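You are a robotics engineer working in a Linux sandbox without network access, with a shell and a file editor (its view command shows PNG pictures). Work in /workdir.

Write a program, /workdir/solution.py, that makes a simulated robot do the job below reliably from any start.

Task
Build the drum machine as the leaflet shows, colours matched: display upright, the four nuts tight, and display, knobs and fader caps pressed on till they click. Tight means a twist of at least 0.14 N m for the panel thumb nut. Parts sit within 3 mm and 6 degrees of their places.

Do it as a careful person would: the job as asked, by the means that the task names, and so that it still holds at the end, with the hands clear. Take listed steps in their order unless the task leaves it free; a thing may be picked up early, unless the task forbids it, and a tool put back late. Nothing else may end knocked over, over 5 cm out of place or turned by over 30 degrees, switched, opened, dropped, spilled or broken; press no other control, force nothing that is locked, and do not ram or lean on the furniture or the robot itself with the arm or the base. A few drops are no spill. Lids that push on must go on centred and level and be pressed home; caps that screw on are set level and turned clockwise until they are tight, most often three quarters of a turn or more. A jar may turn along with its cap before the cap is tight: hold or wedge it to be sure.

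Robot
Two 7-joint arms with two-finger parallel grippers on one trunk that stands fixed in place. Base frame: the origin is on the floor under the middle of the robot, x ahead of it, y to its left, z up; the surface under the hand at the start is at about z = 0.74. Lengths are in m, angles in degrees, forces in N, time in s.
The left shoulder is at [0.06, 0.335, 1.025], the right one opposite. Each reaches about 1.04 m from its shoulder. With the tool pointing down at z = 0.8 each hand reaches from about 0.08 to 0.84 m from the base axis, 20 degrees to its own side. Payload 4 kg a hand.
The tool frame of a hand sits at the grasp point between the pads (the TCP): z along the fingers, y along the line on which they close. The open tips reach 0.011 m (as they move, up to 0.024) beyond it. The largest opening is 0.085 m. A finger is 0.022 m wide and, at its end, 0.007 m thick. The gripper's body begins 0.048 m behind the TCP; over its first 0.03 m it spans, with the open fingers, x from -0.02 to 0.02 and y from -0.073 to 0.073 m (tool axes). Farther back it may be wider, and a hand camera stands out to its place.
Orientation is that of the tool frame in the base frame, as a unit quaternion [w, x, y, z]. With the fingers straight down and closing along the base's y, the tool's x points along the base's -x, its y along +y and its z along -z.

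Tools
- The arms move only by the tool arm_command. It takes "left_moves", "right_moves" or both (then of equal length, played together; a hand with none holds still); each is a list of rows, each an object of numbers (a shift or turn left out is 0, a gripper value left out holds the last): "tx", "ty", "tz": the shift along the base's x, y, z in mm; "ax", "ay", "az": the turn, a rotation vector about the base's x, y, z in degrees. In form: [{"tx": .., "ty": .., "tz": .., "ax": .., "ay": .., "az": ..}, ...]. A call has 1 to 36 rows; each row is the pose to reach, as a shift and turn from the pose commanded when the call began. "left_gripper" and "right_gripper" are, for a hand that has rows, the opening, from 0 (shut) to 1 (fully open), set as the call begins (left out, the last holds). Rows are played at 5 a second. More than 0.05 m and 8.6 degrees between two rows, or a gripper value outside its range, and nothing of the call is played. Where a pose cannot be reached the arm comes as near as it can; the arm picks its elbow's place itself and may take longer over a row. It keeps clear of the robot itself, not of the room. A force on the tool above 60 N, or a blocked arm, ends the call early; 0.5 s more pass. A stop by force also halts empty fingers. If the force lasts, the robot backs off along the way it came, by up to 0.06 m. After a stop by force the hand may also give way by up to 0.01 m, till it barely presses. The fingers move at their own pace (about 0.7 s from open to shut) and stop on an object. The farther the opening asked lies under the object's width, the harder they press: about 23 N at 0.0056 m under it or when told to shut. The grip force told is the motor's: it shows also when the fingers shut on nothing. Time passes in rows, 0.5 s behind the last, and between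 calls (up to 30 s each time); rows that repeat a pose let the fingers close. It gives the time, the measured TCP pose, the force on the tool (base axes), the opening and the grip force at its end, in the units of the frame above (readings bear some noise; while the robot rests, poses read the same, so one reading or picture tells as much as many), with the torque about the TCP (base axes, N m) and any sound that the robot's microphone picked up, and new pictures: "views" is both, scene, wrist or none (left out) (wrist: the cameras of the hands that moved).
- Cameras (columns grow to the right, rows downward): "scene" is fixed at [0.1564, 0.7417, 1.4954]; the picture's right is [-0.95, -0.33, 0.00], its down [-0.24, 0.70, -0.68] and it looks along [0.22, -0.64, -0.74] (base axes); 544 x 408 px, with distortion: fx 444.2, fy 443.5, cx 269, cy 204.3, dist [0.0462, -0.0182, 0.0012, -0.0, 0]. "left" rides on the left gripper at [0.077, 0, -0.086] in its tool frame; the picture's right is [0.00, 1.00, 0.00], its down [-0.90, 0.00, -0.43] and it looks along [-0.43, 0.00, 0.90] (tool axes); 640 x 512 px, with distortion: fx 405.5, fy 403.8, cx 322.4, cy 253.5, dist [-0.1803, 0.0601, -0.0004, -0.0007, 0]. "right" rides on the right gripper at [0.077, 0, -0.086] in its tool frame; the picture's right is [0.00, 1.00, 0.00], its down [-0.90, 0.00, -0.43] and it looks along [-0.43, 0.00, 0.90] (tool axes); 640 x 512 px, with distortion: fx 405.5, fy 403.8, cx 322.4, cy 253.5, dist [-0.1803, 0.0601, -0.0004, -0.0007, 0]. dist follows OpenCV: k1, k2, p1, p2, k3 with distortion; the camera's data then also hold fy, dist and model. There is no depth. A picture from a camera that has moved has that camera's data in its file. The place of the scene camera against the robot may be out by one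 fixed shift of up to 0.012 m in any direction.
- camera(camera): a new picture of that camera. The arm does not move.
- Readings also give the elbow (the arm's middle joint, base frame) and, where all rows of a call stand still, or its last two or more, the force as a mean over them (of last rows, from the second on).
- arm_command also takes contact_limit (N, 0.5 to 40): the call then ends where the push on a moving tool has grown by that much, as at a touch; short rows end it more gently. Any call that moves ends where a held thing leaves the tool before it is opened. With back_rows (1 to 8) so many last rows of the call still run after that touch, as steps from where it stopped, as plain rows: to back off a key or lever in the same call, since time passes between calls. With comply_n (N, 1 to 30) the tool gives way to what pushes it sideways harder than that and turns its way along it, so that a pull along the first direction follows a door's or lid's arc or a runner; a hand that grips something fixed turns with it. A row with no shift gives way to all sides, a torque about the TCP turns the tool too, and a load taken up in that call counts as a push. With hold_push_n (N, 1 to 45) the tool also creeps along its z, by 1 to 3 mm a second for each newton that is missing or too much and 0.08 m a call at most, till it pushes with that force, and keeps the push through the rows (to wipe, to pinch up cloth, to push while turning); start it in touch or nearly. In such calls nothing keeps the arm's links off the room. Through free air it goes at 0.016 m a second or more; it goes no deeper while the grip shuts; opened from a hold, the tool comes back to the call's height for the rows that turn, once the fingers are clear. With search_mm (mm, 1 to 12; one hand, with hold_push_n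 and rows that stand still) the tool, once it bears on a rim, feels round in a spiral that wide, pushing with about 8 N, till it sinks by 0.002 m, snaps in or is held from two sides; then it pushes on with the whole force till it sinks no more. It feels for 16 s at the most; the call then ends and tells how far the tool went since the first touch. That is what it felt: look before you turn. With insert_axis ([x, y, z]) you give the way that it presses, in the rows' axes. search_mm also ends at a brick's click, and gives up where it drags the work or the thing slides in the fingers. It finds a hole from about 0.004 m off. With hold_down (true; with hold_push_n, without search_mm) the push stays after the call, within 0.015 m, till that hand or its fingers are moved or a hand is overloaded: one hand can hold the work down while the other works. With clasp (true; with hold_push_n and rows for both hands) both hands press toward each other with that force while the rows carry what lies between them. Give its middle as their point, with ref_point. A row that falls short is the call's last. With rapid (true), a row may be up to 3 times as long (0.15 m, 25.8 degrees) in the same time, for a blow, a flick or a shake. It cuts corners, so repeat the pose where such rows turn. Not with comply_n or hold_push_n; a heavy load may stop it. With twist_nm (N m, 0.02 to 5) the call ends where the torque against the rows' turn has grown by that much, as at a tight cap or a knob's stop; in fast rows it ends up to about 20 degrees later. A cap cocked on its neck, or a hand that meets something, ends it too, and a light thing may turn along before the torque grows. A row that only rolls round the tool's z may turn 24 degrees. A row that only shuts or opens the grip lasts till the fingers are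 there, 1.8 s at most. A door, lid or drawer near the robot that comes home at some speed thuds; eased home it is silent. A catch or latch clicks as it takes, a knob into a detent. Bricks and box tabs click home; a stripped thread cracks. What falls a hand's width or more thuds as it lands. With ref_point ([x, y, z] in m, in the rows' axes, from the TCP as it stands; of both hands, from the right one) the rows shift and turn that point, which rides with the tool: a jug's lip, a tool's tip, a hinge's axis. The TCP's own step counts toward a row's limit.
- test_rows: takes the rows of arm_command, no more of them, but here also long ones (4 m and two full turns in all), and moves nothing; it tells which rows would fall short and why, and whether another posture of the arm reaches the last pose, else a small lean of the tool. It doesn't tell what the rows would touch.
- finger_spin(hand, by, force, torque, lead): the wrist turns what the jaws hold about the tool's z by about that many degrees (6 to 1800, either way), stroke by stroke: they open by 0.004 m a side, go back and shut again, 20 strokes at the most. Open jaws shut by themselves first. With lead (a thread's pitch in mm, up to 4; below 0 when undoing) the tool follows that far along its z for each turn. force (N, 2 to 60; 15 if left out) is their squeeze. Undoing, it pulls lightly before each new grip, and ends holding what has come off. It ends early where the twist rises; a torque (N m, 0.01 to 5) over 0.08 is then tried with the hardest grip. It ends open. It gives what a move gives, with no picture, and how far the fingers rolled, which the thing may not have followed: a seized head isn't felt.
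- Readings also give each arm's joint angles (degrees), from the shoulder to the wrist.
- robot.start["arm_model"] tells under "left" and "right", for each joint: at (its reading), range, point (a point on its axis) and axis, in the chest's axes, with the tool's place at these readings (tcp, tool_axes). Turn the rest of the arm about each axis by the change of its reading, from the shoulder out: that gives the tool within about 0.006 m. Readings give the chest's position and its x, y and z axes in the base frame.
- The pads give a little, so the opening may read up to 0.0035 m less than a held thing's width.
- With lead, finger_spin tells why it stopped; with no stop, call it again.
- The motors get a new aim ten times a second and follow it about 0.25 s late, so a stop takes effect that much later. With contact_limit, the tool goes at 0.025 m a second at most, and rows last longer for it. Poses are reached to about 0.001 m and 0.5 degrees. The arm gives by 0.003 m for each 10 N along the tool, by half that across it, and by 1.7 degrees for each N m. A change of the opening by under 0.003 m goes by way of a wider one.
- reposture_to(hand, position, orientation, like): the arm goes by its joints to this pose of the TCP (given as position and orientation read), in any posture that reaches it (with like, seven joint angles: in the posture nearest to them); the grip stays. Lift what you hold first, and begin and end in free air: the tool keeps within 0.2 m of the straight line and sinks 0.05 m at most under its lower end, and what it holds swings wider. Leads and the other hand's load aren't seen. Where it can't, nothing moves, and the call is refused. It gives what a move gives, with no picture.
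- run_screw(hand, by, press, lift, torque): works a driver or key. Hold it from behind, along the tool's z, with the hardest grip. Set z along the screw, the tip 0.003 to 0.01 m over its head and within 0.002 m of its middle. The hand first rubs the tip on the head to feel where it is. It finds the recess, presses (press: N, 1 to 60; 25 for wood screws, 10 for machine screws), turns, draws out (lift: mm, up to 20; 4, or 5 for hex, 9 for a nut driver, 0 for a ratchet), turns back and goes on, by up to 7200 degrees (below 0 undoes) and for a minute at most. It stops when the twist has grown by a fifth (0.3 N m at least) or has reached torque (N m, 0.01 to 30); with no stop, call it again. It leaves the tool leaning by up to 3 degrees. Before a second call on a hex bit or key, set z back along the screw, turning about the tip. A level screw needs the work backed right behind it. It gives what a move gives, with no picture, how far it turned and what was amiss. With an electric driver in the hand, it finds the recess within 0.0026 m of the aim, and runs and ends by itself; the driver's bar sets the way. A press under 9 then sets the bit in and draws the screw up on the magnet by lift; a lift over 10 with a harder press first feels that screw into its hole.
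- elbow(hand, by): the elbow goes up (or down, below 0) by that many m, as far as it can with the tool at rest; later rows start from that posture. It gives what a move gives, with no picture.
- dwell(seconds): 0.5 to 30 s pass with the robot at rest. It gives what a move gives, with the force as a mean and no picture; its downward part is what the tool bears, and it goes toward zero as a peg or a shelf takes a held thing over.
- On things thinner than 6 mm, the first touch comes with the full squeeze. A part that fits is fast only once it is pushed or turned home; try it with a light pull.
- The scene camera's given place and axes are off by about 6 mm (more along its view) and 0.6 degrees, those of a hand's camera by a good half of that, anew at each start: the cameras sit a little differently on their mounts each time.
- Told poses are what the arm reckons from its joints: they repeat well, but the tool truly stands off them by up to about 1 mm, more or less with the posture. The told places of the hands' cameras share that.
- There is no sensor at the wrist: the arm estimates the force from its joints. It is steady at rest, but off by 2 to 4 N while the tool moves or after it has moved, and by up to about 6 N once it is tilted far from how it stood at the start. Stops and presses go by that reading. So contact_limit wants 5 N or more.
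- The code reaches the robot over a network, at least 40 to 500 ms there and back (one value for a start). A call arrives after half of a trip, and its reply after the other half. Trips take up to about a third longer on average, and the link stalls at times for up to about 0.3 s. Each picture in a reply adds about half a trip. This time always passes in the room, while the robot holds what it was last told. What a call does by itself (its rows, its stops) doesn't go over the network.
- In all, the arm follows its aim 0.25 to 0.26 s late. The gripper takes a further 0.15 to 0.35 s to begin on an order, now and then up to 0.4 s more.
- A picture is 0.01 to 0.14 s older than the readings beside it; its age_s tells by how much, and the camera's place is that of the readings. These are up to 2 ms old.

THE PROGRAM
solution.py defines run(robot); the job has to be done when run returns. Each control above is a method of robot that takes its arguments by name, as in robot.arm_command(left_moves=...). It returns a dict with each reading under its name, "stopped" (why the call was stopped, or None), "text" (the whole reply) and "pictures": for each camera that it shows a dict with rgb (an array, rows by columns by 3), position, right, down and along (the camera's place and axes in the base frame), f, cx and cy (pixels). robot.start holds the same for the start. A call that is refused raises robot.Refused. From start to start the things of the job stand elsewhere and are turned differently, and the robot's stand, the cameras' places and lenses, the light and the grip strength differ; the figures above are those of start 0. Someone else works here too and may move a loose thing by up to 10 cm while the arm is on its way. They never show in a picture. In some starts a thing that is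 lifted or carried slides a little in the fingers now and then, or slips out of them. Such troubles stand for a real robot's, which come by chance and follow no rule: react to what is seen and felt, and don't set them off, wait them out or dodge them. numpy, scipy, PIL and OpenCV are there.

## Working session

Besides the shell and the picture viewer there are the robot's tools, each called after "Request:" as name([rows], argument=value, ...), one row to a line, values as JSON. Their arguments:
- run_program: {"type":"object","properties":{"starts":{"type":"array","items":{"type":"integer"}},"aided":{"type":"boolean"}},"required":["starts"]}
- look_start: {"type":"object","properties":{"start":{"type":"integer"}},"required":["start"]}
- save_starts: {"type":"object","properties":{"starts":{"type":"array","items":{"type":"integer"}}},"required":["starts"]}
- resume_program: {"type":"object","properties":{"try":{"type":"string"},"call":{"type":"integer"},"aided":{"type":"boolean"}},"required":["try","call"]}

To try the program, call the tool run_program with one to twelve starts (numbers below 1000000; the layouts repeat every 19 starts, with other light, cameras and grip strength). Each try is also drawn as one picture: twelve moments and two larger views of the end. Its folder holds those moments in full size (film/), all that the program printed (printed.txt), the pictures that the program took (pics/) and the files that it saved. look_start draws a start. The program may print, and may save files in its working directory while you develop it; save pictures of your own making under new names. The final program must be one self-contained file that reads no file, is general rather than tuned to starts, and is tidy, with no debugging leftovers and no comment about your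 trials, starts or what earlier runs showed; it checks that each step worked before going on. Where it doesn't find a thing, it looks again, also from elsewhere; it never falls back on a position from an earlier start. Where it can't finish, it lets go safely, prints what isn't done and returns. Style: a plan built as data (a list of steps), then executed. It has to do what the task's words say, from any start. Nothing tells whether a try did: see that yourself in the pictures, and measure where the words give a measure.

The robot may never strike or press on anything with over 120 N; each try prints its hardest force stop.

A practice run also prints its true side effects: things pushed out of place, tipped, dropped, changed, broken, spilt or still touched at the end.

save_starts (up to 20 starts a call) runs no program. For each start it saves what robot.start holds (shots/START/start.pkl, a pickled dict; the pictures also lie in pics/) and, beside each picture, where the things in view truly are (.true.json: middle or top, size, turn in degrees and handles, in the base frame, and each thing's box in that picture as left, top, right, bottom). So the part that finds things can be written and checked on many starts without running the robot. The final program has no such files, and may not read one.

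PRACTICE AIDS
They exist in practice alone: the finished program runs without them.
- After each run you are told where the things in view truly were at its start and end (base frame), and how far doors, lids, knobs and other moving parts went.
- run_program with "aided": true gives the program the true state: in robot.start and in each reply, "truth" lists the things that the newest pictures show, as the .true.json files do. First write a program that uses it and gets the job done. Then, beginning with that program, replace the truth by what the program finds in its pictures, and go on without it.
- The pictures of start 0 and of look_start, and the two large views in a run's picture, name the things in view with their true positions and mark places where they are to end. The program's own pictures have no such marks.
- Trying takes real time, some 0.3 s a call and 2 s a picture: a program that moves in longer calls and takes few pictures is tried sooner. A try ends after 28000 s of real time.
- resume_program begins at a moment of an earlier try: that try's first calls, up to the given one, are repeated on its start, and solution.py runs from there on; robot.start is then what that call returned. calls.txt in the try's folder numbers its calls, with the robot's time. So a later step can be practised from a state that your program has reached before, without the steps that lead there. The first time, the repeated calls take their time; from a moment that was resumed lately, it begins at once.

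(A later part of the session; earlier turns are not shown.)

```bash
cd /workdir && cat src/10_geometry.py src/26_kit.py src/50_arm.py
```

```text
import itertools
from dataclasses import dataclass, field
from functools import cache, cached_property, partial

import cv2
import numpy as np
from scipy.spatial.transform import Rotation

MM = 0.001
X, Y, Z = np.eye(3)
HANDS = ("left", "right")


class Setback(Exception):
    """A step did not work out as meant."""


# ---------------------------------------------------------------- frames

def unit(v):
    v = np.asarray(v, float)
    return v / (np.linalg.norm(v, axis=-1, keepdims=True) + 1e-12)


def frame(rot=None, pos=(0, 0, 0)):
    pose = np.eye(4)
    if rot is not None:
        pose[:3, :3] = rot
    pose[:3, 3] = pos
    return pose


def turn(axis, degrees):
    return Rotation.from_rotvec(unit(axis) * degrees, degrees=True).as_matrix()


def turn_vector(rot):
    return Rotation.from_matrix(rot).as_rotvec(degrees=True)


def shift(x=0.0, y=0.0, z=0.0):
    return frame(None, (x, y, z))


def inverse(pose):
    return frame(pose[:3, :3].T, -pose[:3, :3].T @ pose[:3, 3])


def carry(pose, points):
    return np.asarray(points) @ pose[:3, :3].T + pose[:3, 3]


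def nudge(pose, step):
    """The pose moved in its own axes by a shift (m) and a rotation vector (rad)."""
    return pose @ frame(cv2.Rodrigues(np.array(step[3:6], float))[0], step[:3])


def blend(a, b, share):
    spin = turn_vector(b[:3, :3] @ a[:3, :3].T)
    return frame(turn(spin, np.linalg.norm(spin) * share) @ a[:3, :3], a[:3, 3] + (b[:3, 3] - a[:3, 3]) * share)


def twist_of(pose):
    """The step that nudges the identity into this pose."""
    return np.r_[pose[:3, 3], np.radians(turn_vector(pose[:3, :3]))]


def heading(pose):
    return np.degrees(np.arctan2(pose[1, 0] - pose[0, 1], pose[0, 0] + pose[1, 1]))


def tilt(pose):
    return np.degrees(np.arccos(np.clip(pose[2, 2], -1, 1)))


def level(pose):
    return frame(turn(Z, heading(pose)), pose[:3, 3])


def gap(a, b):
    """Distance (m) and angle (degrees) between two poses."""
    return np.linalg.norm(a[:3, 3] - b[:3, 3]), np.linalg.norm(turn_vector(a[:3, :3] @ b[:3, :3].T))


# ---------------------------------------------------------------- the kit, in mm
# Axes as in the leaflet's view from above: x to the right, y to the rear, z up.
# Board and panel have their origin in the middle of the top face, the rest in the middle of the foot.

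POSTS = {"rear left": (-112, 72), "front left": (-112, -72), "front right": (112, -72), "rear right": (112, 72)}
PAD_COLUMNS = {RED: -72, ORANGE: -28, YELLOW: 16}
PAD_ROWS = {"rear": -6, "front": -50}
STEMS = [(x, y) for y in PAD_ROWS.values() for x in PAD_COLUMNS.values()]
SHAFTS = {RED: (-74, 46), YELLOW: (-40, 46), GREEN: (-6, 46), BLUE: (28, 46)}
HEADER = (69, 46)
LEVERS = {"left": (47, -40), "middle": (68, -12), "right": (89, -28)}
BOARD_IN_CASE, PANEL_IN_CASE = 14, 29
NAME_ON_CASE = (-108, -28, -85, 16)     # from x, to x, y and z of the lettering on the front wall
THREAD_PITCH, THREAD_TURNS = 0.5, 6
TIGHT, BARELY_TIGHT = 0.2, 0.16         # N m


def peg(outline, tip, bottom, shoulder, top):
    return [Solid(outline, bottom, shoulder), Solid(outline, shoulder, top, tip)]


def case_shape():
    solids = [Solid(oblong(9, 171.8, x, 0), 0, 24.8) for x in (-130.4, 130.4)]
    solids += [Solid(oblong(250, 3, 0, y), 0, 26) for y in (-83.5, 83.5)]
    solids += [Solid(oblong(3, 164, x, 0), 0, 26) for x in (-123.5, 123.5)]
    solids += [Solid(oblong(246, 166), 0, 6.7, plain=True)]
    for x, y in POSTS.values():
        solids += [Solid(circle(11, x, y, 6), 6, 12, plain=True)] + peg(circle(5.2, x, y), circle(3.2, x, y), 12, 37.8, 40.1)
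    return Shape(solids, [(oblong(243.8, 163.8), 6.8, 1)], spacing=2)


def board_shape():
    solids = [Solid(oblong(240, 160), -2, 0), Solid(oblong(22, 7, *HEADER), 0, 6)]
    solids += [Solid(oblong(16, 7, x, 21), 0, 2) for x in (-60, -20, 20)]
    for at in STEMS:
        solids += peg(oblong(13, 13, *at), oblong(9.2, 9.2, *at), 0, 4.5, 8.4)
    for at in SHAFTS.values():
        solids += [Solid(oblong(13.8, 13.8, *at), 0, 7)] + peg(circle(5.8, *at), circle(3.6, *at), 7, 24, 27.8)
    for x, y in LEVERS.values():
        solids += [Solid(oblong(8.8, 55.8, x, -28), 0, 7.8), Solid(oblong(2.8, 5.8, x, y), 7.8, 23.2)]
    return Shape(solids, [(circle(6, *at), 0, 1) for at in POSTS.values()], spacing=2.5)


def panel_shape():
    solids = [Solid(oblong(250, 170), -3, 0)]
    for x in (-112, 112):
        solids += [Solid(oblong(8, 68, x, 0), 21, 29, plain=True)]
        solids += [Solid(oblong(8, 8, x, y), 0, 21, plain=True) for y in (-30, 30)]
    marks = [circle(5.2, *at) for at in POSTS.values()] + [oblong(28.1, 28.1, *at) for at in STEMS]
    marks += [circle(d, *at) for at in SHAFTS.values() for d in (9, 21.2, 25.8)]
    marks += [oblong(38.4, 24.4, *HEADER)] + [oblong(5.4, 47.5, x, -28) for x, _ in LEVERS.values()]
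    return Shape(solids, [(m, 0, 1) for m in marks], spacing=2.5)


@dataclass
class Sign:
    """Two patches (mm) on a part's top or underside, and by how much the first is lighter, or redder, than the second."""
    inner: np.ndarray
    outer: np.ndarray
    z: float
    contrast: float
    redness: bool = False


def dots(width, depth, x=0.0, y=0.0):
    return np.array(list(itertools.product(np.linspace(-0.5, 0.5, 13), np.linspace(-0.5, 0.5, 7)))) * [width, depth] + [x, y]


@dataclass(eq=False)
class Kind:
    name: str
    shape: Shape
    colours: tuple
    grips: dict = None      # the tool's turn about the part's z: the width between the jaws there; the best first
    tips: tuple = None      # where the finger tips hold it when it is put in place, in mm
    turns: tuple = (0,)     # the turns under which it looks and fits the same; None if it is round
    rest: float = 0.0       # how far over its seat the hand brings it without force
    push: float = 0.0       # the force that makes it click
    thumb: tuple = None     # where it may be pressed from above, in mm
    signs: tuple = ()

    @cached_property
    def middle(self):
        return (self.shape.corners.max(0) + self.shape.corners.min(0)) / 2

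    @cached_property
    def size(self):
        return np.ptp(self.shape.corners, axis=0)

    @cached_property
    def core(self):
        """The middle of its largest piece."""
        return max(self.shape.solids, key=lambda solid: np.ptp(solid.corners, axis=0).prod()).centre


def all_round(width):
    return dict.fromkeys(range(0, 360, 15), width)


def rails(x, length, top):
    return Kind("rails", Shape([Solid(oblong(11, length, at, 0), top - 12, top) for at in (-x, x)], spacing=20), (WOOD,))


MAT_HEIGHT = 0.0087
MAT = Kind("mat", Shape([Solid(oblong(846, 328), -8.7, 0)], spacing=5), (BLUE_MAT,))
CASE = Kind("case", case_shape(), (BLACK, OTHER, ORANGE), grips={0: 0.003, 180: 0.003}, tips=(0, -83.5, 14))
BOARD = Kind("board", board_shape(), (GREEN,), grips={90: 0.057, 270: 0.057}, tips=(-6, -6, 1.5), thumb=(-6, -6, 0))
PANEL = Kind("panel", panel_shape(), (CREAM,), grips={90: 0.016, 270: 0.016}, tips=(-6, -6, -4), rest=0.0115, thumb=(0, 25, 0))
RAILS = {BOARD: rails(70, 146, -2), PANEL: rails(95, 158, -3)}
PAD = Kind(
    "pad", Shape([Solid(oblong(31.2, 31.2), 0, 2.5)] + peg(oblong(25.9, 25.9), oblong(22.4, 22.4), 2.5, 17.2, 20.7), spacing=1.2),
    (RED, ORANGE, YELLOW), grips=dict.fromkeys((0, 90, 180, 270), 0.026), tips=(0, 0, 8), turns=(0, 90, 180, 270), rest=0.0008)
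DISPLAY = Kind(
    "display", Shape([Solid(oblong(35.5, 21.8), 0, 9), Solid(oblong(35.5, 21.8), 9, 17.2)],
                     [(oblong(30.2, 2.5, 0, -8), 17.2, 1), (oblong(22.6, 7.6), 0, -1)], spacing=1),
    (BLACK,), grips={0: 0.022, 180: 0.022, 90: 0.036, 270: 0.036}, tips=(0, 0, 5), rest=0.0036, push=16, thumb=(0, 0, 17.2),
    signs=(Sign(dots(26, 1, 0, -8), dots(26, 1, 0, 8.5), 17.2, 0.6), Sign(dots(22, 9, 0, 1), dots(30, 0, 0, 9.7), 17.2, 0.15, True),
           Sign(dots(22, 9), dots(30, 0, 0, 9.7), 0, 0, True)))
NUT = Kind(
    "nut", Shape([Solid(circle(11.7), 0, 4), Solid(circle(19.5), 4, 12.8)], [(circle(5.4), 12.8, 1), (circle(5.4), 0, -1)], spacing=0.8),
    (YELLOW,), grips=all_round(0.019), tips=(0, 0, 3.5), turns=None, rest=0.003, thumb=(0, 0, 12.8),
    signs=(Sign(circle(2.5), circle(9), 12.8, -0.5), Sign(circle(2.5), circle(8.5), 0, -0.5)))
KNOB = Kind(
    "knob", Shape([Solid(circle(17.5), 0, 16.6), Solid(circle(15.4), 16.6, 18.1)], spacing=0.8),
    (RED, YELLOW, GREEN, BLUE), grips=all_round(0.018), tips=(0, 0, 5), turns=None, rest=0.0015, push=13, thumb=(0, 0, 18.1),
    signs=(Sign(circle(3), circle(11), 18.1, 0), Sign(circle(3), circle(12), 0, -0.4)))
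CAP = Kind(
    "fader cap", Shape([Solid(oblong(11.6, 19.6), 0, 15)], [(oblong(11, 2), 15, 1)], spacing=0.8),
    (BLACK,), grips={0: 0.020, 180: 0.020, 90: 0.012, 270: 0.012}, tips=(0, 0, 4), turns=(0, 180), rest=0.0012, push=15,
    thumb=(0, 0, 15),
    signs=(Sign(dots(8, 0.6), np.r_[dots(8, 2, 0, -5), dots(8, 2, 0, 5)], 15, 0.5),))
SMALL_KINDS = (PAD, DISPLAY, NUT, KNOB, CAP)


@dataclass(eq=False)
class Thing:
    kind: Kind              # None for a patch of colour that has not been looked at closely
    pose: np.ndarray
    colour: int = OTHER
    breadth: float = 0.0
    fitted: bool = False    # it is in its place
    home: bool = False      # and has clicked, or is tight
    turned: float = 0.0     # by how many degrees it has been screwed on

    @property
    def place(self):
        return carry(self.pose, self.kind.middle) if self.kind else self.pose[:3, 3]

    def covers(self, points, eye, solids=None):
        """Which points this thing hides from the eye."""
        back = inverse(self.pose)
        return self.kind.shape.hidden(carry(back, points), carry(back, eye), solids)

    def spans(self, points, margin=0.0):
        """Which points lie within its outline from above."""
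        return (np.abs(carry(inverse(level(self.pose)), points)[..., :2]) < self.kind.size[:2] / 2 + margin).all(-1)


# ---------------------------------------------------------------- the gripper, in its tool frame

STROKE = 0.085


def tip_reach(width):
    """How far the finger tips stand beyond the TCP at this opening."""
    return 0.0237 - 0.0572 + np.sqrt(0.0572 ** 2 - (width / 2 - 0.007) ** 2)


def finger_shape(width):
    tip, half = tip_reach(width) / MM, width / 2 / MM
    solids = []
    for side in (-1, 1):
        pad = side * (half + 3.3)
        solids += peg(oblong(22, 6.6, 0, pad), oblong(18, 6.6, 0, pad), tip - 37.5, tip - 2.5, tip)
        solids += [Solid(oblong(15, 7, 0, side * (half + 10.1)), tip - 42, tip - 6.5, plain=True),
                   Solid(oblong(38, 75, 0, side * 40), tip - 95, tip - 38, oblong(28, 24, 0, side * (half + 12.5)), plain=True)]
    return Shape(solids, spacing=1)


HAND_BODY = [Solid(oblong(40, 146), -78, -48), Solid(circle(76, corners=12), -125, -78), Solid(oblong(25, 40, -40.5, 0), -122, -80),
             Solid(oblong(62, 46, 66, 0), -115, -80), Solid(oblong(128, 96, 16, 0), -180, -125), Solid(circle(92, corners=12), -310, -180)]


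def skin(solids, spacing):
    """Points all over these solids."""
    found = []
    for solid in solids:
        low, high = solid.corners.min(0), solid.corners.max(0)
        axes = [np.linspace(a, b, 2 + int((b - a) / spacing)) for a, b in zip(low, high)]
        points = np.stack(np.meshgrid(*axes), -1).reshape(-1, 3)
        depth = solid.depth(points)
        found += [solid.corners, points[(depth > -1e-6) & (depth < spacing / 2)]]
    return np.concatenate(found)


BODY_SKIN = skin(HAND_BODY, 0.014)


@cache
def finger_skins(millimetres):
    """Close points on the finger ends, and wider ones on the links and the hand behind them."""
    solids = finger_shape(millimetres * MM).solids
    return skin(solids[:3] + solids[4:7], 0.0035), np.r_[skin([solids[3], solids[7]], 0.014), BODY_SKIN]


# ---------------------------------------------------------------- the arms

DOWN = np.diag([-1.0, 1.0, -1.0])
EASY_POSTURE = np.array([0.0, 30, -15, 90, 0, 60, 0])
ROLL_END = 165
FELL_SHORT = "the arm fell short"


def downward(pos, yaw=0.0, pitch=0.0):
    """A tool pose that points down. At yaw 0 the camera is on the robot's side; a pitch lowers it."""
    return frame(turn(Z, yaw) @ turn(Y, -pitch) @ DOWN, pos)


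class Arm:
    def __init__(self, robot, name):
        self.robot, self.name = robot, name
        self.side = 1 if name == "left" else -1
        start, model = robot.start, robot.start["arm_model"][name]
        chest = frame(np.array(start["chest axes"]).T, start["chest position"])
        self.zero, self.limits = np.array(model["at"]), np.array(model["range"])
        self.pivots, self.axes = carry(chest, model["point"]), unit(model["axis"]) @ chest[:3, :3].T
        self.home = chest @ frame(Rotation.from_matrix(np.array(model["tool_axes"]).T).as_matrix(), model["tcp"])
        self.shoulder, self.length = self.pivots[1], np.linalg.norm(self.home[:3, 3] - self.pivots[5])
        self.solved, self.snaps = {}, 0
        self.pairs, self.bias, self.aim = [], np.zeros(3), np.eye(4)
        self.mount_error, self.cast = np.eye(4), np.zeros(2)
        self.read(start)
        self.aim, self.steady = self.pose, 3

    def align(self, told, camera):
        """Fits the camera's place on the tool, and the fixed shift between the told places of the two."""
        self.pairs.append((told, camera))
        slopes = np.concatenate([np.c_[tool[:3, :3], np.eye(3)] for tool, _ in self.pairs] + [np.diag([0, 0, 0, 0.2, 0.2, 1])[3:]])
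        ways = np.concatenate([(eye - tool)[:3, 3] for tool, eye in self.pairs] + [np.zeros(3)])
        place, bias = np.linalg.lstsq(slopes, ways, rcond=None)[0].reshape(2, 3)
        rot = Rotation.from_matrix([tool[:3, :3].T @ eye[:3, :3] for tool, eye in self.pairs]).mean().as_matrix()
        self.mount, self.aim, self.bias = frame(rot, place), shift(*bias - self.bias) @ self.aim, bias

    def read(self, reply):
        w, x, y, z = reply[f"{self.name}_orientation"]
        told = frame(Rotation.from_quat([x, y, z, w]).as_matrix(), reply[f"{self.name}_position"])
        if self.name in reply["pictures"]:
            self.align(told, camera_frame(reply["pictures"][self.name]))
        self.pose = shift(*self.bias) @ told
        self.joints = np.array(reply[f"{self.name}_joint angles"])
        self.force = np.array(reply[f"{self.name}_contact_force"])
        self.width = reply[f"{self.name}_grip_width"]
        self.snaps += any(line.startswith("heard") and ("snap" in line or "click" in line) for line in reply["text"].splitlines())
        self.reply = reply

    def call(self, control, **arguments):
        try:
            self.read(getattr(self.robot, control)(**arguments))
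        except self.robot.Refused as refusal:
            raise Setback(f"{control} was refused: {refusal}") from None
        if "left the tool" in self.reply["text"]:
            self.aim, self.steady = self.pose, 0
            raise Setback("what the hand held has slipped out")

    def chain(self, joints):
        """The tool's pose, and each joint's pivot and axis, at these joint angles."""
        total, pivots, axes = np.eye(4), [], []
        for pivot, axis, angle in zip(self.pivots, self.axes, np.radians(joints - self.zero)):
            pivots.append(carry(total, pivot))
            axes.append(total[:3, :3] @ axis)
            rot = cv2.Rodrigues(axis * angle)[0]
            total = total @ frame(rot, pivot - rot @ pivot)
        return total @ self.home, np.array(pivots), np.array(axes)

    def wrist(self, pose):
        return pose[:3, 3] - pose[:3, 2] * self.length

    def stretch(self, pose):
        return np.linalg.norm(self.wrist(pose) - self.shoulder)

    def reaches(self, pose):
        """Whether the wrist is neither too far from the shoulder, nor too near to it or to the trunk."""
        x, y, _ = self.wrist(pose)
        return 0.262 < self.stretch(pose) < 0.722 and (x > 0.16 or y * self.side > 0.5)

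    def facing(self, point):
        """The yaw that puts the camera on the far side of this point, with the wrist in the middle of its range."""
        return np.degrees(np.arctan2(point[1] - self.shoulder[1], point[0] - self.shoulder[0])) + 180

    def at_ease(self, pose):
        """The pose shifted, on its level, away from the ends of the arm's reach."""
        way = self.wrist(pose) - self.shoulder
        radius, most = np.linalg.norm(way[:2]), np.sqrt(max(0.12, 0.70 ** 2 - way[2] ** 2))
        return shift(*way[:2] * (np.clip(radius, 0.29, most) / radius - 1)) @ pose

    def solve(self, tip, axis):
        """Joint angles with the elbow up that put the TCP and the tool's z there, and the pose that they give."""
        joints = EASY_POSTURE.copy()
        for count in range(60):
            tool, pivots, axes = self.chain(joints)
            error = np.r_[tip - tool[:3, 3], 0.3 * np.cross(tool[:3, 2], axis)]
            if np.linalg.norm(error) < 3e-4 and count > 8:
                return joints, tool
            swing = axes - np.outer(axes @ tool[:3, 2], tool[:3, 2])
            slopes = np.c_[np.cross(axes, tool[:3, 3] - pivots), 0.3 * swing][:6].T
            solver = slopes.T @ np.linalg.inv(slopes @ slopes.T + 1e-5 * np.eye(6))
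            wish = np.radians(EASY_POSTURE - joints)[:6] * [0, 0, 0.5, 0, 0.05, 0] * (count < 12)
            step = solver @ (error - slopes @ wish) + wish
            joints[:6] += np.degrees(step / max(1, np.abs(step).max() / 0.35))
        return None

    def posture(self, pose, reserve=0):
        """Joint angles that reach the pose well within the limits, and so many degrees more, or None."""
        if not self.reaches(pose):
            return None
        key = tuple((pose[:3, 2:] * [100, 250]).round().ravel())
        if key not in self.solved:
            self.solved[key] = self.solve(pose[:3, 3], pose[:3, 2])
        if self.solved[key] is None:
            return None
        joints, tool = self.solved[key]
        joints = np.r_[joints[:6], self.side * heading(inverse(tool) @ pose)]
        margins = np.array([3, 3, 3, 2, 3, 3, 10]) + reserve
        return joints if ((joints > self.limits[:, 0] + margins) & (joints < self.limits[:, 1] - margins)).all() else None

    @staticmethod
    def is_plain(joints):
        """Whether the elbow is up and the wrist well bent, so that straight moves go smoothly."""
        return joints[1] < 85 and abs(joints[2]) < 100 and abs(joints[4]) < 70 and joints[5] > 12

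    def vantage(self, point, distance, yaw, pitch=0.0):
        """The tool pose from which the point shows in the upper, free part of the picture."""
        pose = downward((0, 0, 0), yaw, pitch)
        return shift(*(point - carry(pose @ self.mount, unit([0, -0.2, 1]) * distance))) @ pose

    def swing_to(self, pose, joints):
        """Goes to the pose by the joints, in the posture nearest to these."""
        x, y, z, w = Rotation.from_matrix(pose[:3, :3]).as_quat()
        self.call("reposture_to", hand=self.name, position=(pose[:3, 3] - self.bias).tolist(), orientation=[w, x, y, z], like=joints.tolist())
        self.aim, self.steady = self.pose, 1

    def route(self, start, end, joints):
        """Poses between these two that turn the way round for which the wrist has room; `joints` is the last posture."""
        roll = self.side * (joints[6] - self.joints[6])
        unrolled = end @ frame(turn(Z, -roll))

        def between(share):
            return blend(start, unrolled, share) @ frame(turn(Z, roll * share))

        count = int(max(gap(start, end)[0] / 0.045, 20 * gap(start, between(0.05))[1] / 8)) + 1
        return [between(k / count) for k in range(count + 1)]

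    def path(self, poses, stride):
        path, last = [], self.aim
        for pose in poses:
            distance, angle = gap(last, pose)
            only_roll = distance < 5e-4 and last[:3, 2] @ pose[:3, 2] > 1 - 1e-7
            count = int(max(1, np.ceil(distance / stride), np.ceil(angle / (22 if only_roll else 8.4))))
            path += [blend(last, pose, (k + 1) / count) for k in range(count)]
            last = pose
        return path

    def rows(self, path):
        rows, last = [], np.zeros(3)
        for pose in path:
            spin = turn_vector(pose[:3, :3] @ self.aim[:3, :3].T)
            last = min(spin, spin - 360 * unit(spin), key=lambda option: np.linalg.norm(option - last))
            rows.append(dict(zip(("tx", "ty", "tz", "ax", "ay", "az"), np.r_[(pose[:3, 3] - self.aim[:3, 3]) / MM, last].tolist())))
        return rows

    def go(self, *poses, width=None, stride=0.048, look=False, **options):
        """Moves through the poses; gives the reason for a stop, or None."""
        path, stop = self.path(poses or [self.aim], stride), None
        while path and not stop:
            part, path = path[:36], path[36:]
            order = {f"{self.name}_moves": self.rows(part)}
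            if width is not None:
                order[f"{self.name}_gripper"] = float(np.clip(width / STROKE, 0, 1))
            if look and not path:
                order["views"] = "wrist"
            self.call("arm_command", **order, **options)
            stop = self.follow(part[-1], "hold_push_n" in options)
        return stop

    def follow(self, wanted, pressing):
        """Keeps track of the commanded pose, round which the readings scatter; gives the reason for a stop, or None."""
        distance, angle = gap(wanted, self.pose)
        short = not pressing and (distance > (0.009 if self.steady else 0.02) or angle > 4)
        stop = self.reply["stopped"] or (FELL_SHORT if short else None)
        if stop or pressing:
            self.aim, self.steady = self.pose, 0
        elif np.linalg.norm(self.force) > 7:
            self.aim = wanted
        else:
            self.steady = 1 if distance > 0.002 or angle > 1 else min(self.steady + 1, 6)
            self.aim = nudge(wanted, twist_of(inverse(wanted) @ self.pose) / self.steady)
        return stop

    def move(self, *poses, **options):
        """Moves through free air."""
        stop = self.go(*poses, **options)
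        if stop:
            raise Setback(stop)

    def feel(self, *poses, stride=0.005):
        """Moves slowly through the poses till it touches something."""
        for _ in range(2):
            stop = self.go(*poses, stride=stride, contact_limit=9)
            poses = poses[-1:]
            if not stop or gap(self.pose, poses[0])[0] < 0.0015:
                break

    def push(self, force, **options):
        """Presses along the tool with this force."""
        self.go(*[self.aim] * 8, hold_push_n=force, **options)

    def view(self):
        return View(self.reply["pictures"][self.name], self)

    def look(self, pose, **options):
        """Moves to the pose, comes to rest and takes a picture."""
        self.move(pose, pose, pose, look=True, **options)
        return self.view()

    def roll(self, by, **options):
        """Rolls the tool about its z, clockwise as seen from behind; gives the reason for a stop, or None."""
        count = int(abs(by) / 21) + 1
        return self.go(*(self.aim @ frame(turn(Z, by * (k + 1) / count)) for k in range(count)), **options)

    def stroke(self, opening, torque):
        """Turns what lies between the jaws as far as the wrist goes; gives the angle, or 0 if it resists."""
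        self.move(width=opening)
        self.roll(-ROLL_END - self.side * self.joints[6])
        self.move(width=0)
        by = min(ROLL_END - self.side * self.joints[6], 2 * ROLL_END)
        return 0 if self.roll(by, twist_nm=torque) else by

    def spin(self, by, torque):
        """Screws on what lies between the jaws; tells whether the twist rose to the torque."""
        self.call("finger_spin", hand=self.name, by=by, force=25, torque=torque, lead=THREAD_PITCH)
        self.aim, self.steady = self.pose, 0
        return "twist" in (self.reply["stopped"] or "")
```

```bash
cd /workdir && cat src/60_rig.py src/70_grips.py
```

```text
# ---------------------------------------------------------------- getting about, and looking

class Rig:
    """Both arms at the bench. One works at a time; the other waits at its side."""

    def __init__(self, robot):
        self.bench = Bench()
        self.arms = [Arm(robot, name) for name in HANDS]
        self.parked, self.overview = set(), []
        self.studied, self.decoys = [], []      # places that were looked at closely, and those where nothing was
        self.shunned = []                       # tool poses at which a grip has failed

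    def raised(self, pose, extra=0.0):
        """The pose raised till the hand and what it holds clear everything on the mat."""
        lowest = min(carry(pose, points)[:, 2].min() for points in finger_skins(20))
        return shift(z=max(0.0, self.bench.ceiling + 0.02 + extra - lowest)) @ pose

    def overhead(self, arm, pose, extra=0.0):
        """The pose raised, and drawn back from the leaflet and from the ends of the arm's reach."""
        pose = self.raised(pose, extra)
        if self.bench.mat and pose[2, 3] < self.bench.table + 0.28:
            farthest = max(pose[0, 3], arm.wrist(pose)[0] - 0.05)
            pose = shift(x=min(0.0, self.bench.mat.pose[0, 3] + 0.10 - farthest)) @ pose
        return arm.at_ease(pose)

    def travel(self, arm, pose, **options):
        """Takes the hand up, over everything, and straight down to the pose."""
        joints = arm.posture(pose)
        if joints is None:
            raise Setback("the place is out of reach")
        ending = [self.raised(pose)] * 2 + [blend(self.raised(pose), pose, 0.6)] + [pose] * 3
        if arm.is_plain(arm.joints) and arm.is_plain(joints):
            way = arm.route(self.overhead(arm, arm.aim), self.overhead(arm, pose), joints)
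            stop = arm.go(self.raised(arm.aim), *(self.overhead(arm, step) for step in way), *ending, **options)
            if stop is None:
                return
            if stop != FELL_SHORT:
                raise Setback(stop)
        stop = arm.go(self.raised(arm.aim), self.overhead(arm, arm.aim, 0.06))
        if stop not in (None, FELL_SHORT):
            raise Setback(stop)
        arm.swing_to(self.overhead(arm, pose, 0.06), joints)
        arm.move(*ending, **options)

    def park(self, arm):
        if arm not in self.parked:
            self.travel(arm, downward((0.30, 0.58 * arm.side, self.bench.table + 0.29), 180 + 45 * arm.side))
            self.parked.add(arm)

    def look_from(self, arm, pose, width=None):
        """Takes this hand to the pose, with the other out of the way, and gives its picture."""
        for other in self.arms:
            if other is not arm:
                self.park(other)
        self.parked.discard(arm)
        self.travel(arm, pose, width=width, look=True)
        return arm.view()

    def arms_for(self, *points):
        """The arms, the best one for working at these points first."""
        def strain(arm):
            stretches = np.array([arm.stretch(downward(point + Z * 0.03)) for point in points])
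            return 100 * np.maximum(np.abs(stretches - 0.485) - 0.215, 0).sum() + 0.5 * (arm in self.parked) + stretches.mean()
        return sorted(self.arms, key=strain)

    def outlooks(self, point, distance, rolls, arms):
        """An arm, and poses of it that differ by a roll of the wrist and show the point from as many sides."""
        relief = Relief(self.bench)
        for lean, arm, extra in itertools.product((0, -10, 10, -20, 20, -30, 30, -40), arms, (0, 0.02, 0.04, 0.07)):
            middle = downward(point, arm.facing(point), lean) @ shift(z=-distance - extra)
            sense = 1 if arm.side * arm.joints[6] * rolls[0] > 0 else -1
            poses = [middle @ frame(turn(Z, sense * roll)) for roll in rolls]
            if all(arm.posture(pose) is not None and relief.clearance(pose, STROKE) > 0.012 for pose in poses):
                return arm, poses
        raise Setback("no hand can look at that place")

    def look_round(self, point, distance, rolls, arms):
        """Pictures of the point from several sides, each taken when it is asked for."""
        arm, poses = self.outlooks(point, distance, rolls, arms)
        yield self.look_from(arm, poses[0], STROKE)
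        for pose in poses[1:]:
            yield arm.look(pose)

    def survey(self, offset=(0.0, 0.0)):
        """Takes pictures of the whole working area from high up, and finds the large things in them."""
        self.overview = []
        for arm in sorted(self.arms, key=lambda arm: arm in self.parked):
            views = []
            for x, y in ((0.66, 0.14), (0.36, 0.14), (0.36, 0.43), (0.66, 0.43)):
                point = np.array([x + offset[0], arm.side * y + offset[1], self.bench.table])
                views.append(self.look_from(arm, arm.at_ease(arm.vantage(point, 0.43, 180, 0 if x < 0.5 else -20)), STROKE))
            arm.cast = find_cast(views)
            self.overview += views
        self.bench.find_table(self.overview)
        loose = [kind for kind in (BOARD, PANEL, CASE) if self.bench.large.get(kind) not in self.bench.assembly]
        for kind in loose:
            self.bench.find_large(kind, self.overview)
        deck = self.bench.deck
        if not any(deck.spans(self.bench.large[kind].place, 0.05) for kind in loose):
            self.bench.find_large(deck.kind, self.overview)

    def take_stock(self):
        """Notes where small parts lie in the pictures of the last survey."""
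        for view in self.overview:
            view.refresh()
        self.bench.find_table(self.overview)
        self.bench.find_large(self.bench.deck.kind, self.overview)
        self.bench.spot_parts(self.overview, *AREA, 0.002)

    def tune_camera(self, hand):
        """Calibrates that hand's camera on the board or the panel, whichever lies nearer."""
        arm = self.arms[HANDS.index(hand)]
        thing = min((self.bench.large[kind] for kind in RAILS), key=lambda thing: np.linalg.norm(thing.place - arm.shoulder))
        point, views = thing.pose[:3, 3], []
        for roll, distance, pitch in ((-135, 0.14, 0), (-70, 0.12, 15), (0, 0.09, -12), (70, 0.10, 0), (135, 0.13, 15)):
            poses = [downward(point, arm.facing(point), lean) @ frame(turn(Z, roll) @ turn(Y, -pitch)) @ shift(z=-distance)
                     for lean in (0, -10, -20, -30)]
            views += [self.look_from(arm, pose, STROKE) for pose in [pose for pose in poses if arm.posture(pose) is not None][:1]]
        fits = [track([view], thing.kind.shape, thing.pose, (28, 20) + WIDE_FIT) for view in views]
        good = [(view, pose) for view, (pose, score) in zip(views, fits) if score > 0.45]
        if len(good) < 3 or max(gap(pose, good[0][1])[0] for _, pose in good) > 0.02:
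            self.survey()
            raise Setback(f"the {thing.kind.name} is not where it was")
        thing.pose = calibrate(arm, [view for view, _ in good], thing.kind.shape, [pose for _, pose in good])
        self.bench.rests[thing.kind].pose = level(thing.pose)

    def measure(self, thing, arms):
        """Looks at a large thing from opposite sides, to learn just where it is now, and where the case under it is."""
        case = self.bench.large[CASE]
        for again in (False, True):
            views = list(self.look_round(thing.pose[:3, 3], 0.13, (-90, 0, 90), arms))
            if self.bench.follow(thing, views, 0.04):
                if thing not in self.bench.assembly and case.spans(thing.place):
                    self.bench.follow(case, views, 0.01)
                return
            if not again:
                self.survey()
        raise Setback(f"the {thing.kind.name} cannot be made out")

    def search_near(self, point):
        """Looks for small parts round a place where one was moved or dropped."""
        views = list(self.look_round(np.r_[point[:2], self.bench.table], 0.24, (-90, 0, 90), self.arms_for(point)))
        self.bench.spot_parts(views, point[:2] - 0.17, point[:2] + 0.17, 0.0015)

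    def study(self, patch, arms):
        """Looks closely at a patch of colour. Gives the part that lies there, which is then known, or None."""
        views, place, deck = [], patch.place, self.bench.deck
        earlier = sum(np.linalg.norm(place - other) < 0.015 for other in self.studied)
        rolls, distance = ((-60, 60, 150), (-125, -5, 115))[earlier % 2], (0.055, 0.07)[earlier // 2 % 2]
        self.studied.append(place)
        self.decoys.append(place)
        for view in self.look_round(place, distance, rolls, arms):
            views.append(view)
            if len(views) > 1:
                if deck.spans(place):
                    self.bench.follow(deck, views, 0.005)
                part, sure = Sighting(self.bench, views, patch).recognise()
                if sure:
                    break
        self.bench.parts.remove(patch)
        if part:
            self.decoys.pop()
            self.bench.parts = [other for other in self.bench.parts if other.fitted or np.linalg.norm(other.place - part.place) > 0.01]
            self.bench.parts.append(part)
        self.bench.spot_parts(views, place[:2] - 0.06, place[:2] + 0.06, 0.0012)
        if part is None and sure:
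            self.decoys.pop()
            self.search_near(place)
            self.decoys.append(place)
        return part

    def is_decoy(self, part):
        """Whether this is a patch at which a close look has found nothing."""
        return part.kind is None and any(np.linalg.norm(part.place - decoy) < 0.006 for decoy in self.decoys)

    def candidates(self, kind, colour, goal, leeway):
        """The loose parts and patches that may be such a part, the likeliest and nearest first."""
        def unlikeness(part):
            if part.kind:
                return -1 if part.kind is kind and part.colour == colour else np.inf
            if self.is_decoy(part):
                return np.inf
            return 3 * abs(np.log(part.breadth / np.sqrt(kind.size[:2].prod()))) + 2 * (part.colour != colour)

        parts = [part for part in self.bench.parts if not part.fitted and unlikeness(part) < leeway]
        return sorted(parts, key=lambda part: unlikeness(part) + np.linalg.norm(part.place - goal))

    def find(self, kind, colour, goal):
        """A loose part of this kind and colour, looked at closely. Looks again, and from elsewhere, till there is one."""
        for leeway, offset in ((1.3, None), (3.0, None), (3.0, (0.0, 0.0)), (6.0, (0.03, -0.06))):
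            if offset:
                self.survey(offset)
                self.take_stock()
                self.decoys.clear()
            for _ in range(10):
                parts = self.candidates(kind, colour, goal, leeway)
                if not parts:
                    break
                if parts[0].kind:
                    return parts[0]
                self.study(parts[0], self.arms_for(parts[0].place, goal))
        raise Setback(f"no {kind.name} of that colour is in sight")

    def lettering(self, case):
        """Whether the wall that is the front one in this pose of the case bears the name."""
        first, last, y, z = NAME_ON_CASE
        wall = carry(case, at_height(np.c_[np.arange(first, last, 0.5), np.full(2 * (last - first), y)], z))
        before = wall.mean(0) - 0.05 * case[:3, 1]
        for view in self.look_round(before, 0.075, (-130, -40, 40, 130), self.arms_for(before)):
            if unit(view.eye - wall.mean(0)) @ -case[:3, 1] > 0.3 and view.shows(wall).mean() > 0.7:
                light = view.sample(view.balanced[1], view.project(wall[view.shows(wall)])[None])[0]
                return np.median(np.ptp(np.lib.stride_tricks.sliding_window_view(light, 14), axis=1)) > 0.22
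        raise Setback("the wall of the case cannot be seen")


# ---------------------------------------------------------------- choosing hand and grip

STANDOFF, HOVER = 0.05, 0.032       # how far off the hand looks before it takes a thing, and before it seats one
SPARE, TIGHT_SPARE = 0.008, 0.0045  # how much wider than the thing the jaws stand
LEAST_ROOM, LONGEST_DROP, STEEPEST = 0.0008, 0.0045, 56
HOLDS = [(depth * MM, slide * MM) for depth in (5, 3, 1.5) for slide in (0, 3, -3, 6, -6)]


@dataclass(eq=False)
class Grip:
    pose: np.ndarray        # of the tool, in the thing's frame
    width: float            # between the jaws when they hold
    span: float             # of all that they have to pass
    cost: float = 0.0

    def holds_at(self, width):
        return max(0.0012, self.width - 0.003) < width < self.span + 0.002


@dataclass
class Visit:
    """The hand at one pose."""
    cost: float
    opening: float
    roll: float


@dataclass
class Move:
    thing: Thing
    arm: Arm
    grip: Grip
    take: Visit
    give: Visit
    goal: np.ndarray
    seating: bool
    lifted: bool = False

    @property
    def cost(self):
        rolling = abs(self.take.roll - self.arm.joints[6]) + abs(self.give.roll - self.take.roll)
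        return self.grip.cost + self.take.cost + self.give.cost + rolling / 300


@cache
def square_grips(kind):
    """The grips from straight above, with which a thing can go into its place."""
    best = next(iter(kind.grips.values()))
    return [Grip(frame(turn(Z, spin) @ DOWN, np.array(kind.tips) * MM + Z * (tip_reach(width) + lift)), width, width,
                 600 * lift + (width != best))
            for spin, width in kind.grips.items() for lift in ((0, 0.0025) if kind in SMALL_KINDS else (0,))]


@cache
def slanted_holds(kind, upward):
    """Ways to hold a small part and lay it flat, with its z up (1), level (0) or down (-1).

    Each is the tool's rotation in the part's frame, the width between the jaws, and the part's rotation as it then lies.
    """
    jaws = [(turn(Z, spin) @ DOWN, width) for spin, width in kind.grips.items()]
    jaws += [(turn(X, side) @ DOWN, kind.size[2]) for side in (-90, 90)]
    found = []
    for (base, width), quarter in itertools.product(jaws, range(0, 360, 90)):
        lying = DOWN @ turn(Y, quarter) @ base.T
        if round(lying[2, 2]) == upward:
            found += [(base @ turn(Y, lean - quarter), width, lying) for lean in np.arange(-45, 53, 7.5)]
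    return found


def slanted_grips(kind, rot, width, lying):
    """Grips in this direction, the deepest first, each with the part's pose over the spot where it is let go."""
    corners = kind.shape.corners
    across = corners @ rot[:, 1]
    centre = kind.core + rot[:, 1] * ((across.max() + across.min()) / 2 - kind.core @ rot[:, 1])
    flange = kind.shape.points[np.abs((kind.shape.points - centre) @ rot[:, 1]) > width / 2 + 0.0015]
    laid = frame(lying, -lying @ kind.middle)
    foot = carry(laid, corners)[:, 2].min()
    for depth, slide in HOLDS:
        grip = Grip(frame(rot, centre + rot @ [slide, 0, depth - tip_reach(width)]), width, np.ptp(across))
        x, _, z = carry(inverse(grip.pose), flange).T
        tips = carry(laid @ grip.pose, finger_skins(round(width / MM))[0])[:, 2].min()
        drop = max(0.0005, foot - tips + 1.5 * LEAST_ROOM)
        if drop < LONGEST_DROP and not ((np.abs(x) < 0.011) & (z < tip_reach(width) + 0.0008)).any():
            yield grip, shift(z=drop - foot) @ laid


def lean_of(tool):
    return 180 - tilt(tool)


class Planner:
    """Plans the way of one thing to its place, by way of stops on the mat where no single grip will do.

    It makes no stop at points for which `reserved` is true. A bold one leaves no room to spare round the fingers.
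    """

    def __init__(self, rig, thing, reserved=None, bold=False):
        self.rig, self.thing, self.kind = rig, thing, thing.kind
        self.reserved, self.least = reserved, 0.0 if bold else LEAST_ROOM
        self.relief, self.rooms, self.visits = Relief(rig.bench, thing, bold), {}, {}

    def room(self, tool, grip):
        """How much the jaws can stand wider than the thing on the way to this pose, or None."""
        if self.relief.clearance(tool, grip.width) > self.least:
            for spare in (SPARE + 0.006, SPARE, TIGHT_SPARE):
                if all(self.relief.clearance(tool @ shift(z=-back), grip.span + spare) > self.least for back in (0, 0.012, 0.028)):
                    return spare
        return None

    def judge(self, arm, tool, grip, back, key):
        poses = tool, tool @ shift(z=-back), shift(z=HOVER) @ tool
        if lean_of(tool) > STEEPEST or not all(map(arm.reaches, poses)):
            return None
        if key not in self.rooms:
            self.rooms[key] = self.room(tool, grip)
        spare = self.rooms[key]
        postures = [arm.posture(pose, 3) for pose in poses] if spare else [None]
        if any(joints is None for joints in postures):
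            return None
        cost = 0.5 * (spare <= SPARE) + (spare < SPARE) + 2 * (not all(map(arm.is_plain, postures))) + 0.4 * (arm in self.rig.parked)
        cost += 25 * max(0.0, abs(arm.stretch(tool) - 0.49) - 0.19)
        cost += 3 * sum(np.less(gap(tool, other), (0.008, 25)).all() for other in self.rig.shunned)
        return Visit(cost, grip.span + min(spare, SPARE), postures[0][6])

    def visit(self, arm, tool, grip, back):
        """What it takes to bring the hand to this pose from that far back, or None if that can't be done."""
        key = (np.round(tool, 4) + 0.0).tobytes(), grip.width, grip.span
        if (arm, key) not in self.visits:
            self.visits[arm, key] = self.judge(arm, tool, grip, back, key)
        return self.visits[arm, key]

    def direct(self, pose, seat):
        """The easiest move from this pose right into the seat, or None."""
        goals = [seat @ frame(turn(Z, spin)) for spin in self.kind.turns or range(0, 360, 30)]
        moves = []
        for arm, grip in itertools.product(self.rig.arms, square_grips(self.kind)):
            take = self.visit(arm, pose @ grip.pose, grip, STANDOFF)
            for goal in goals if take else ():
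                give = self.visit(arm, goal @ shift(z=self.kind.rest) @ grip.pose, grip, HOVER)
                if give:
                    moves.append(Move(self.thing, arm, grip, take, give, goal, True))
        return min(moves, key=lambda move: move.cost, default=None)

    @cached_property
    def spots(self):
        """Free places on the mat; the roomy ones near the part and near the robot's middle come first."""
        bench = self.rig.bench
        points = lattice(*AREA, 0.004) + Z * bench.mat.pose[2, 3]
        bare = np.abs(self.relief.under(points, self.relief.close) - points[..., 2]) < 0.0005
        if self.reserved:
            bare &= ~self.reserved(points)
        room = 0.004 * cv2.distanceTransform(bare.astype(np.uint8), cv2.DIST_L2, 5)
        wanted = (self.thing.place + 2 * np.array([0.40, 0.0, points[0, 0, 2]])) / 3
        merit = np.where(room > 0.024, 12 * np.minimum(room, 0.045) - np.linalg.norm(points - wanted, axis=-1), -np.inf)
        found = []
        while len(found) < 6 and merit.max() > -np.inf:
            found.append(points.reshape(-1, 3)[merit.argmax()])
            merit[np.linalg.norm(points - found[-1], axis=-1) < 0.07] = -np.inf
        return found

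    def takes(self, pose, hold):
        """The deepest grip of this hold for which there is room, the part's pose as it is let go, and the hands that can."""
        for grip, laid in slanted_grips(self.kind, *hold):
            tool = pose @ grip.pose
            if not any(arm.reaches(tool) for arm in self.rig.arms):
                break
            visits = [(arm, self.visit(arm, tool, grip, STANDOFF)) for arm in self.rig.arms]
            found = [(arm, grip, visit, laid) for arm, visit in visits if visit]
            if found:
                return found
        return []

    def detours(self, pose, upward):
        """Hold by hold, the gentlest first, and spot by spot: the moves that lay the part there, the easiest first."""
        def hardship(hold):
            rot, _, lying = hold
            taken = pose[:3, :3] @ rot
            if lean_of(taken) > STEEPEST or abs(taken[2, 1]) > 0.5:
                return np.inf
            spoilt = sum(gap(frame(taken, pose[:3, 3]), other)[1] < 25 for other in failed)
            return max(lean_of(taken), lean_of(lying @ rot)) / 30 + 4 * abs(taken[2, 1]) + 0.5 * abs(rot[2, 1]) + spoilt

        failed = [other for other in self.rig.shunned if gap(other, pose)[0] < 0.04]
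        holds = [(hardship(hold), hold) for hold in slanted_holds(self.kind, upward)]
        for _, hold in sorted((pair for pair in holds if pair[0] < np.inf), key=lambda pair: pair[0]):
            takes = self.takes(pose, hold)
            for spot in self.spots if takes else ():
                moves = []
                for (arm, grip, take, laid), yaw in itertools.product(takes, range(0, 360, 30)):
                    goal = frame(turn(Z, yaw), spot) @ laid
                    moves.append(Move(self.thing, arm, grip, take, self.visit(arm, goal @ grip.pose, grip, STANDOFF), goal, False))
                if any(move.give for move in moves):
                    yield sorted((move for move in moves if move.give), key=lambda move: move.cost)

    def righting(self, pose, seat):
        """A move that stands the part upright, at a spot from which it can go right into the seat; or None."""
        choices = itertools.islice(self.detours(pose, 1), 12)
        return next((moves[0] for moves in choices if self.direct(moves[0].goal, seat)), None)

    def tipping(self, pose, seat):
        """A move that lays the part on its side, turned so that it is easy to stand upright from there; or None."""
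        for moves in itertools.islice(self.detours(pose, 0), 8):
            pairs = [(move, self.righting(move.goal, seat)) for move in moves]
            if any(second for _, second in pairs):
                return min((pair for pair in pairs if pair[1]), key=lambda pair: pair[0].cost + 2 * pair[1].cost)[0]
        return None

    def removal(self):
        """A move that takes the part to a free spot, as nearly as it lies as may be; or None."""
        pose = self.thing.pose
        ways = sorted((1, 0, -1), key=lambda upward: abs(upward - pose[2, 2]))
        return next((moves[0] for upward in ways for moves in self.detours(pose, upward)), None)

    def refuge(self, move):
        """Where to set down the thing that is in the hand: on a free spot, or else where it came from."""
        if not move.seating:
            return move.goal
        spots = self.spots if self.kind in SMALL_KINDS else []
        goals = (frame(turn(Z, yaw), spot) for spot in spots for yaw in range(0, 360, 30))
        return next((goal for goal in goals if self.visit(move.arm, goal @ move.grip.pose, move.grip, STANDOFF)), self.thing.pose)

    def can_seat(self, seat):
        """Whether there is room at the seat for a hand with the thing."""
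        return self.direct(seat @ shift(z=self.kind.rest), seat) is not None

    def next_move(self, seat):
        """The first move of the way to the seat with the fewest stops, or None."""
        pose = self.thing.pose
        move = self.direct(pose, seat)
        if move is None and self.kind in SMALL_KINDS and self.can_seat(seat):
            return self.righting(pose, seat) or self.tipping(pose, seat) or self.removal()
        return move
```

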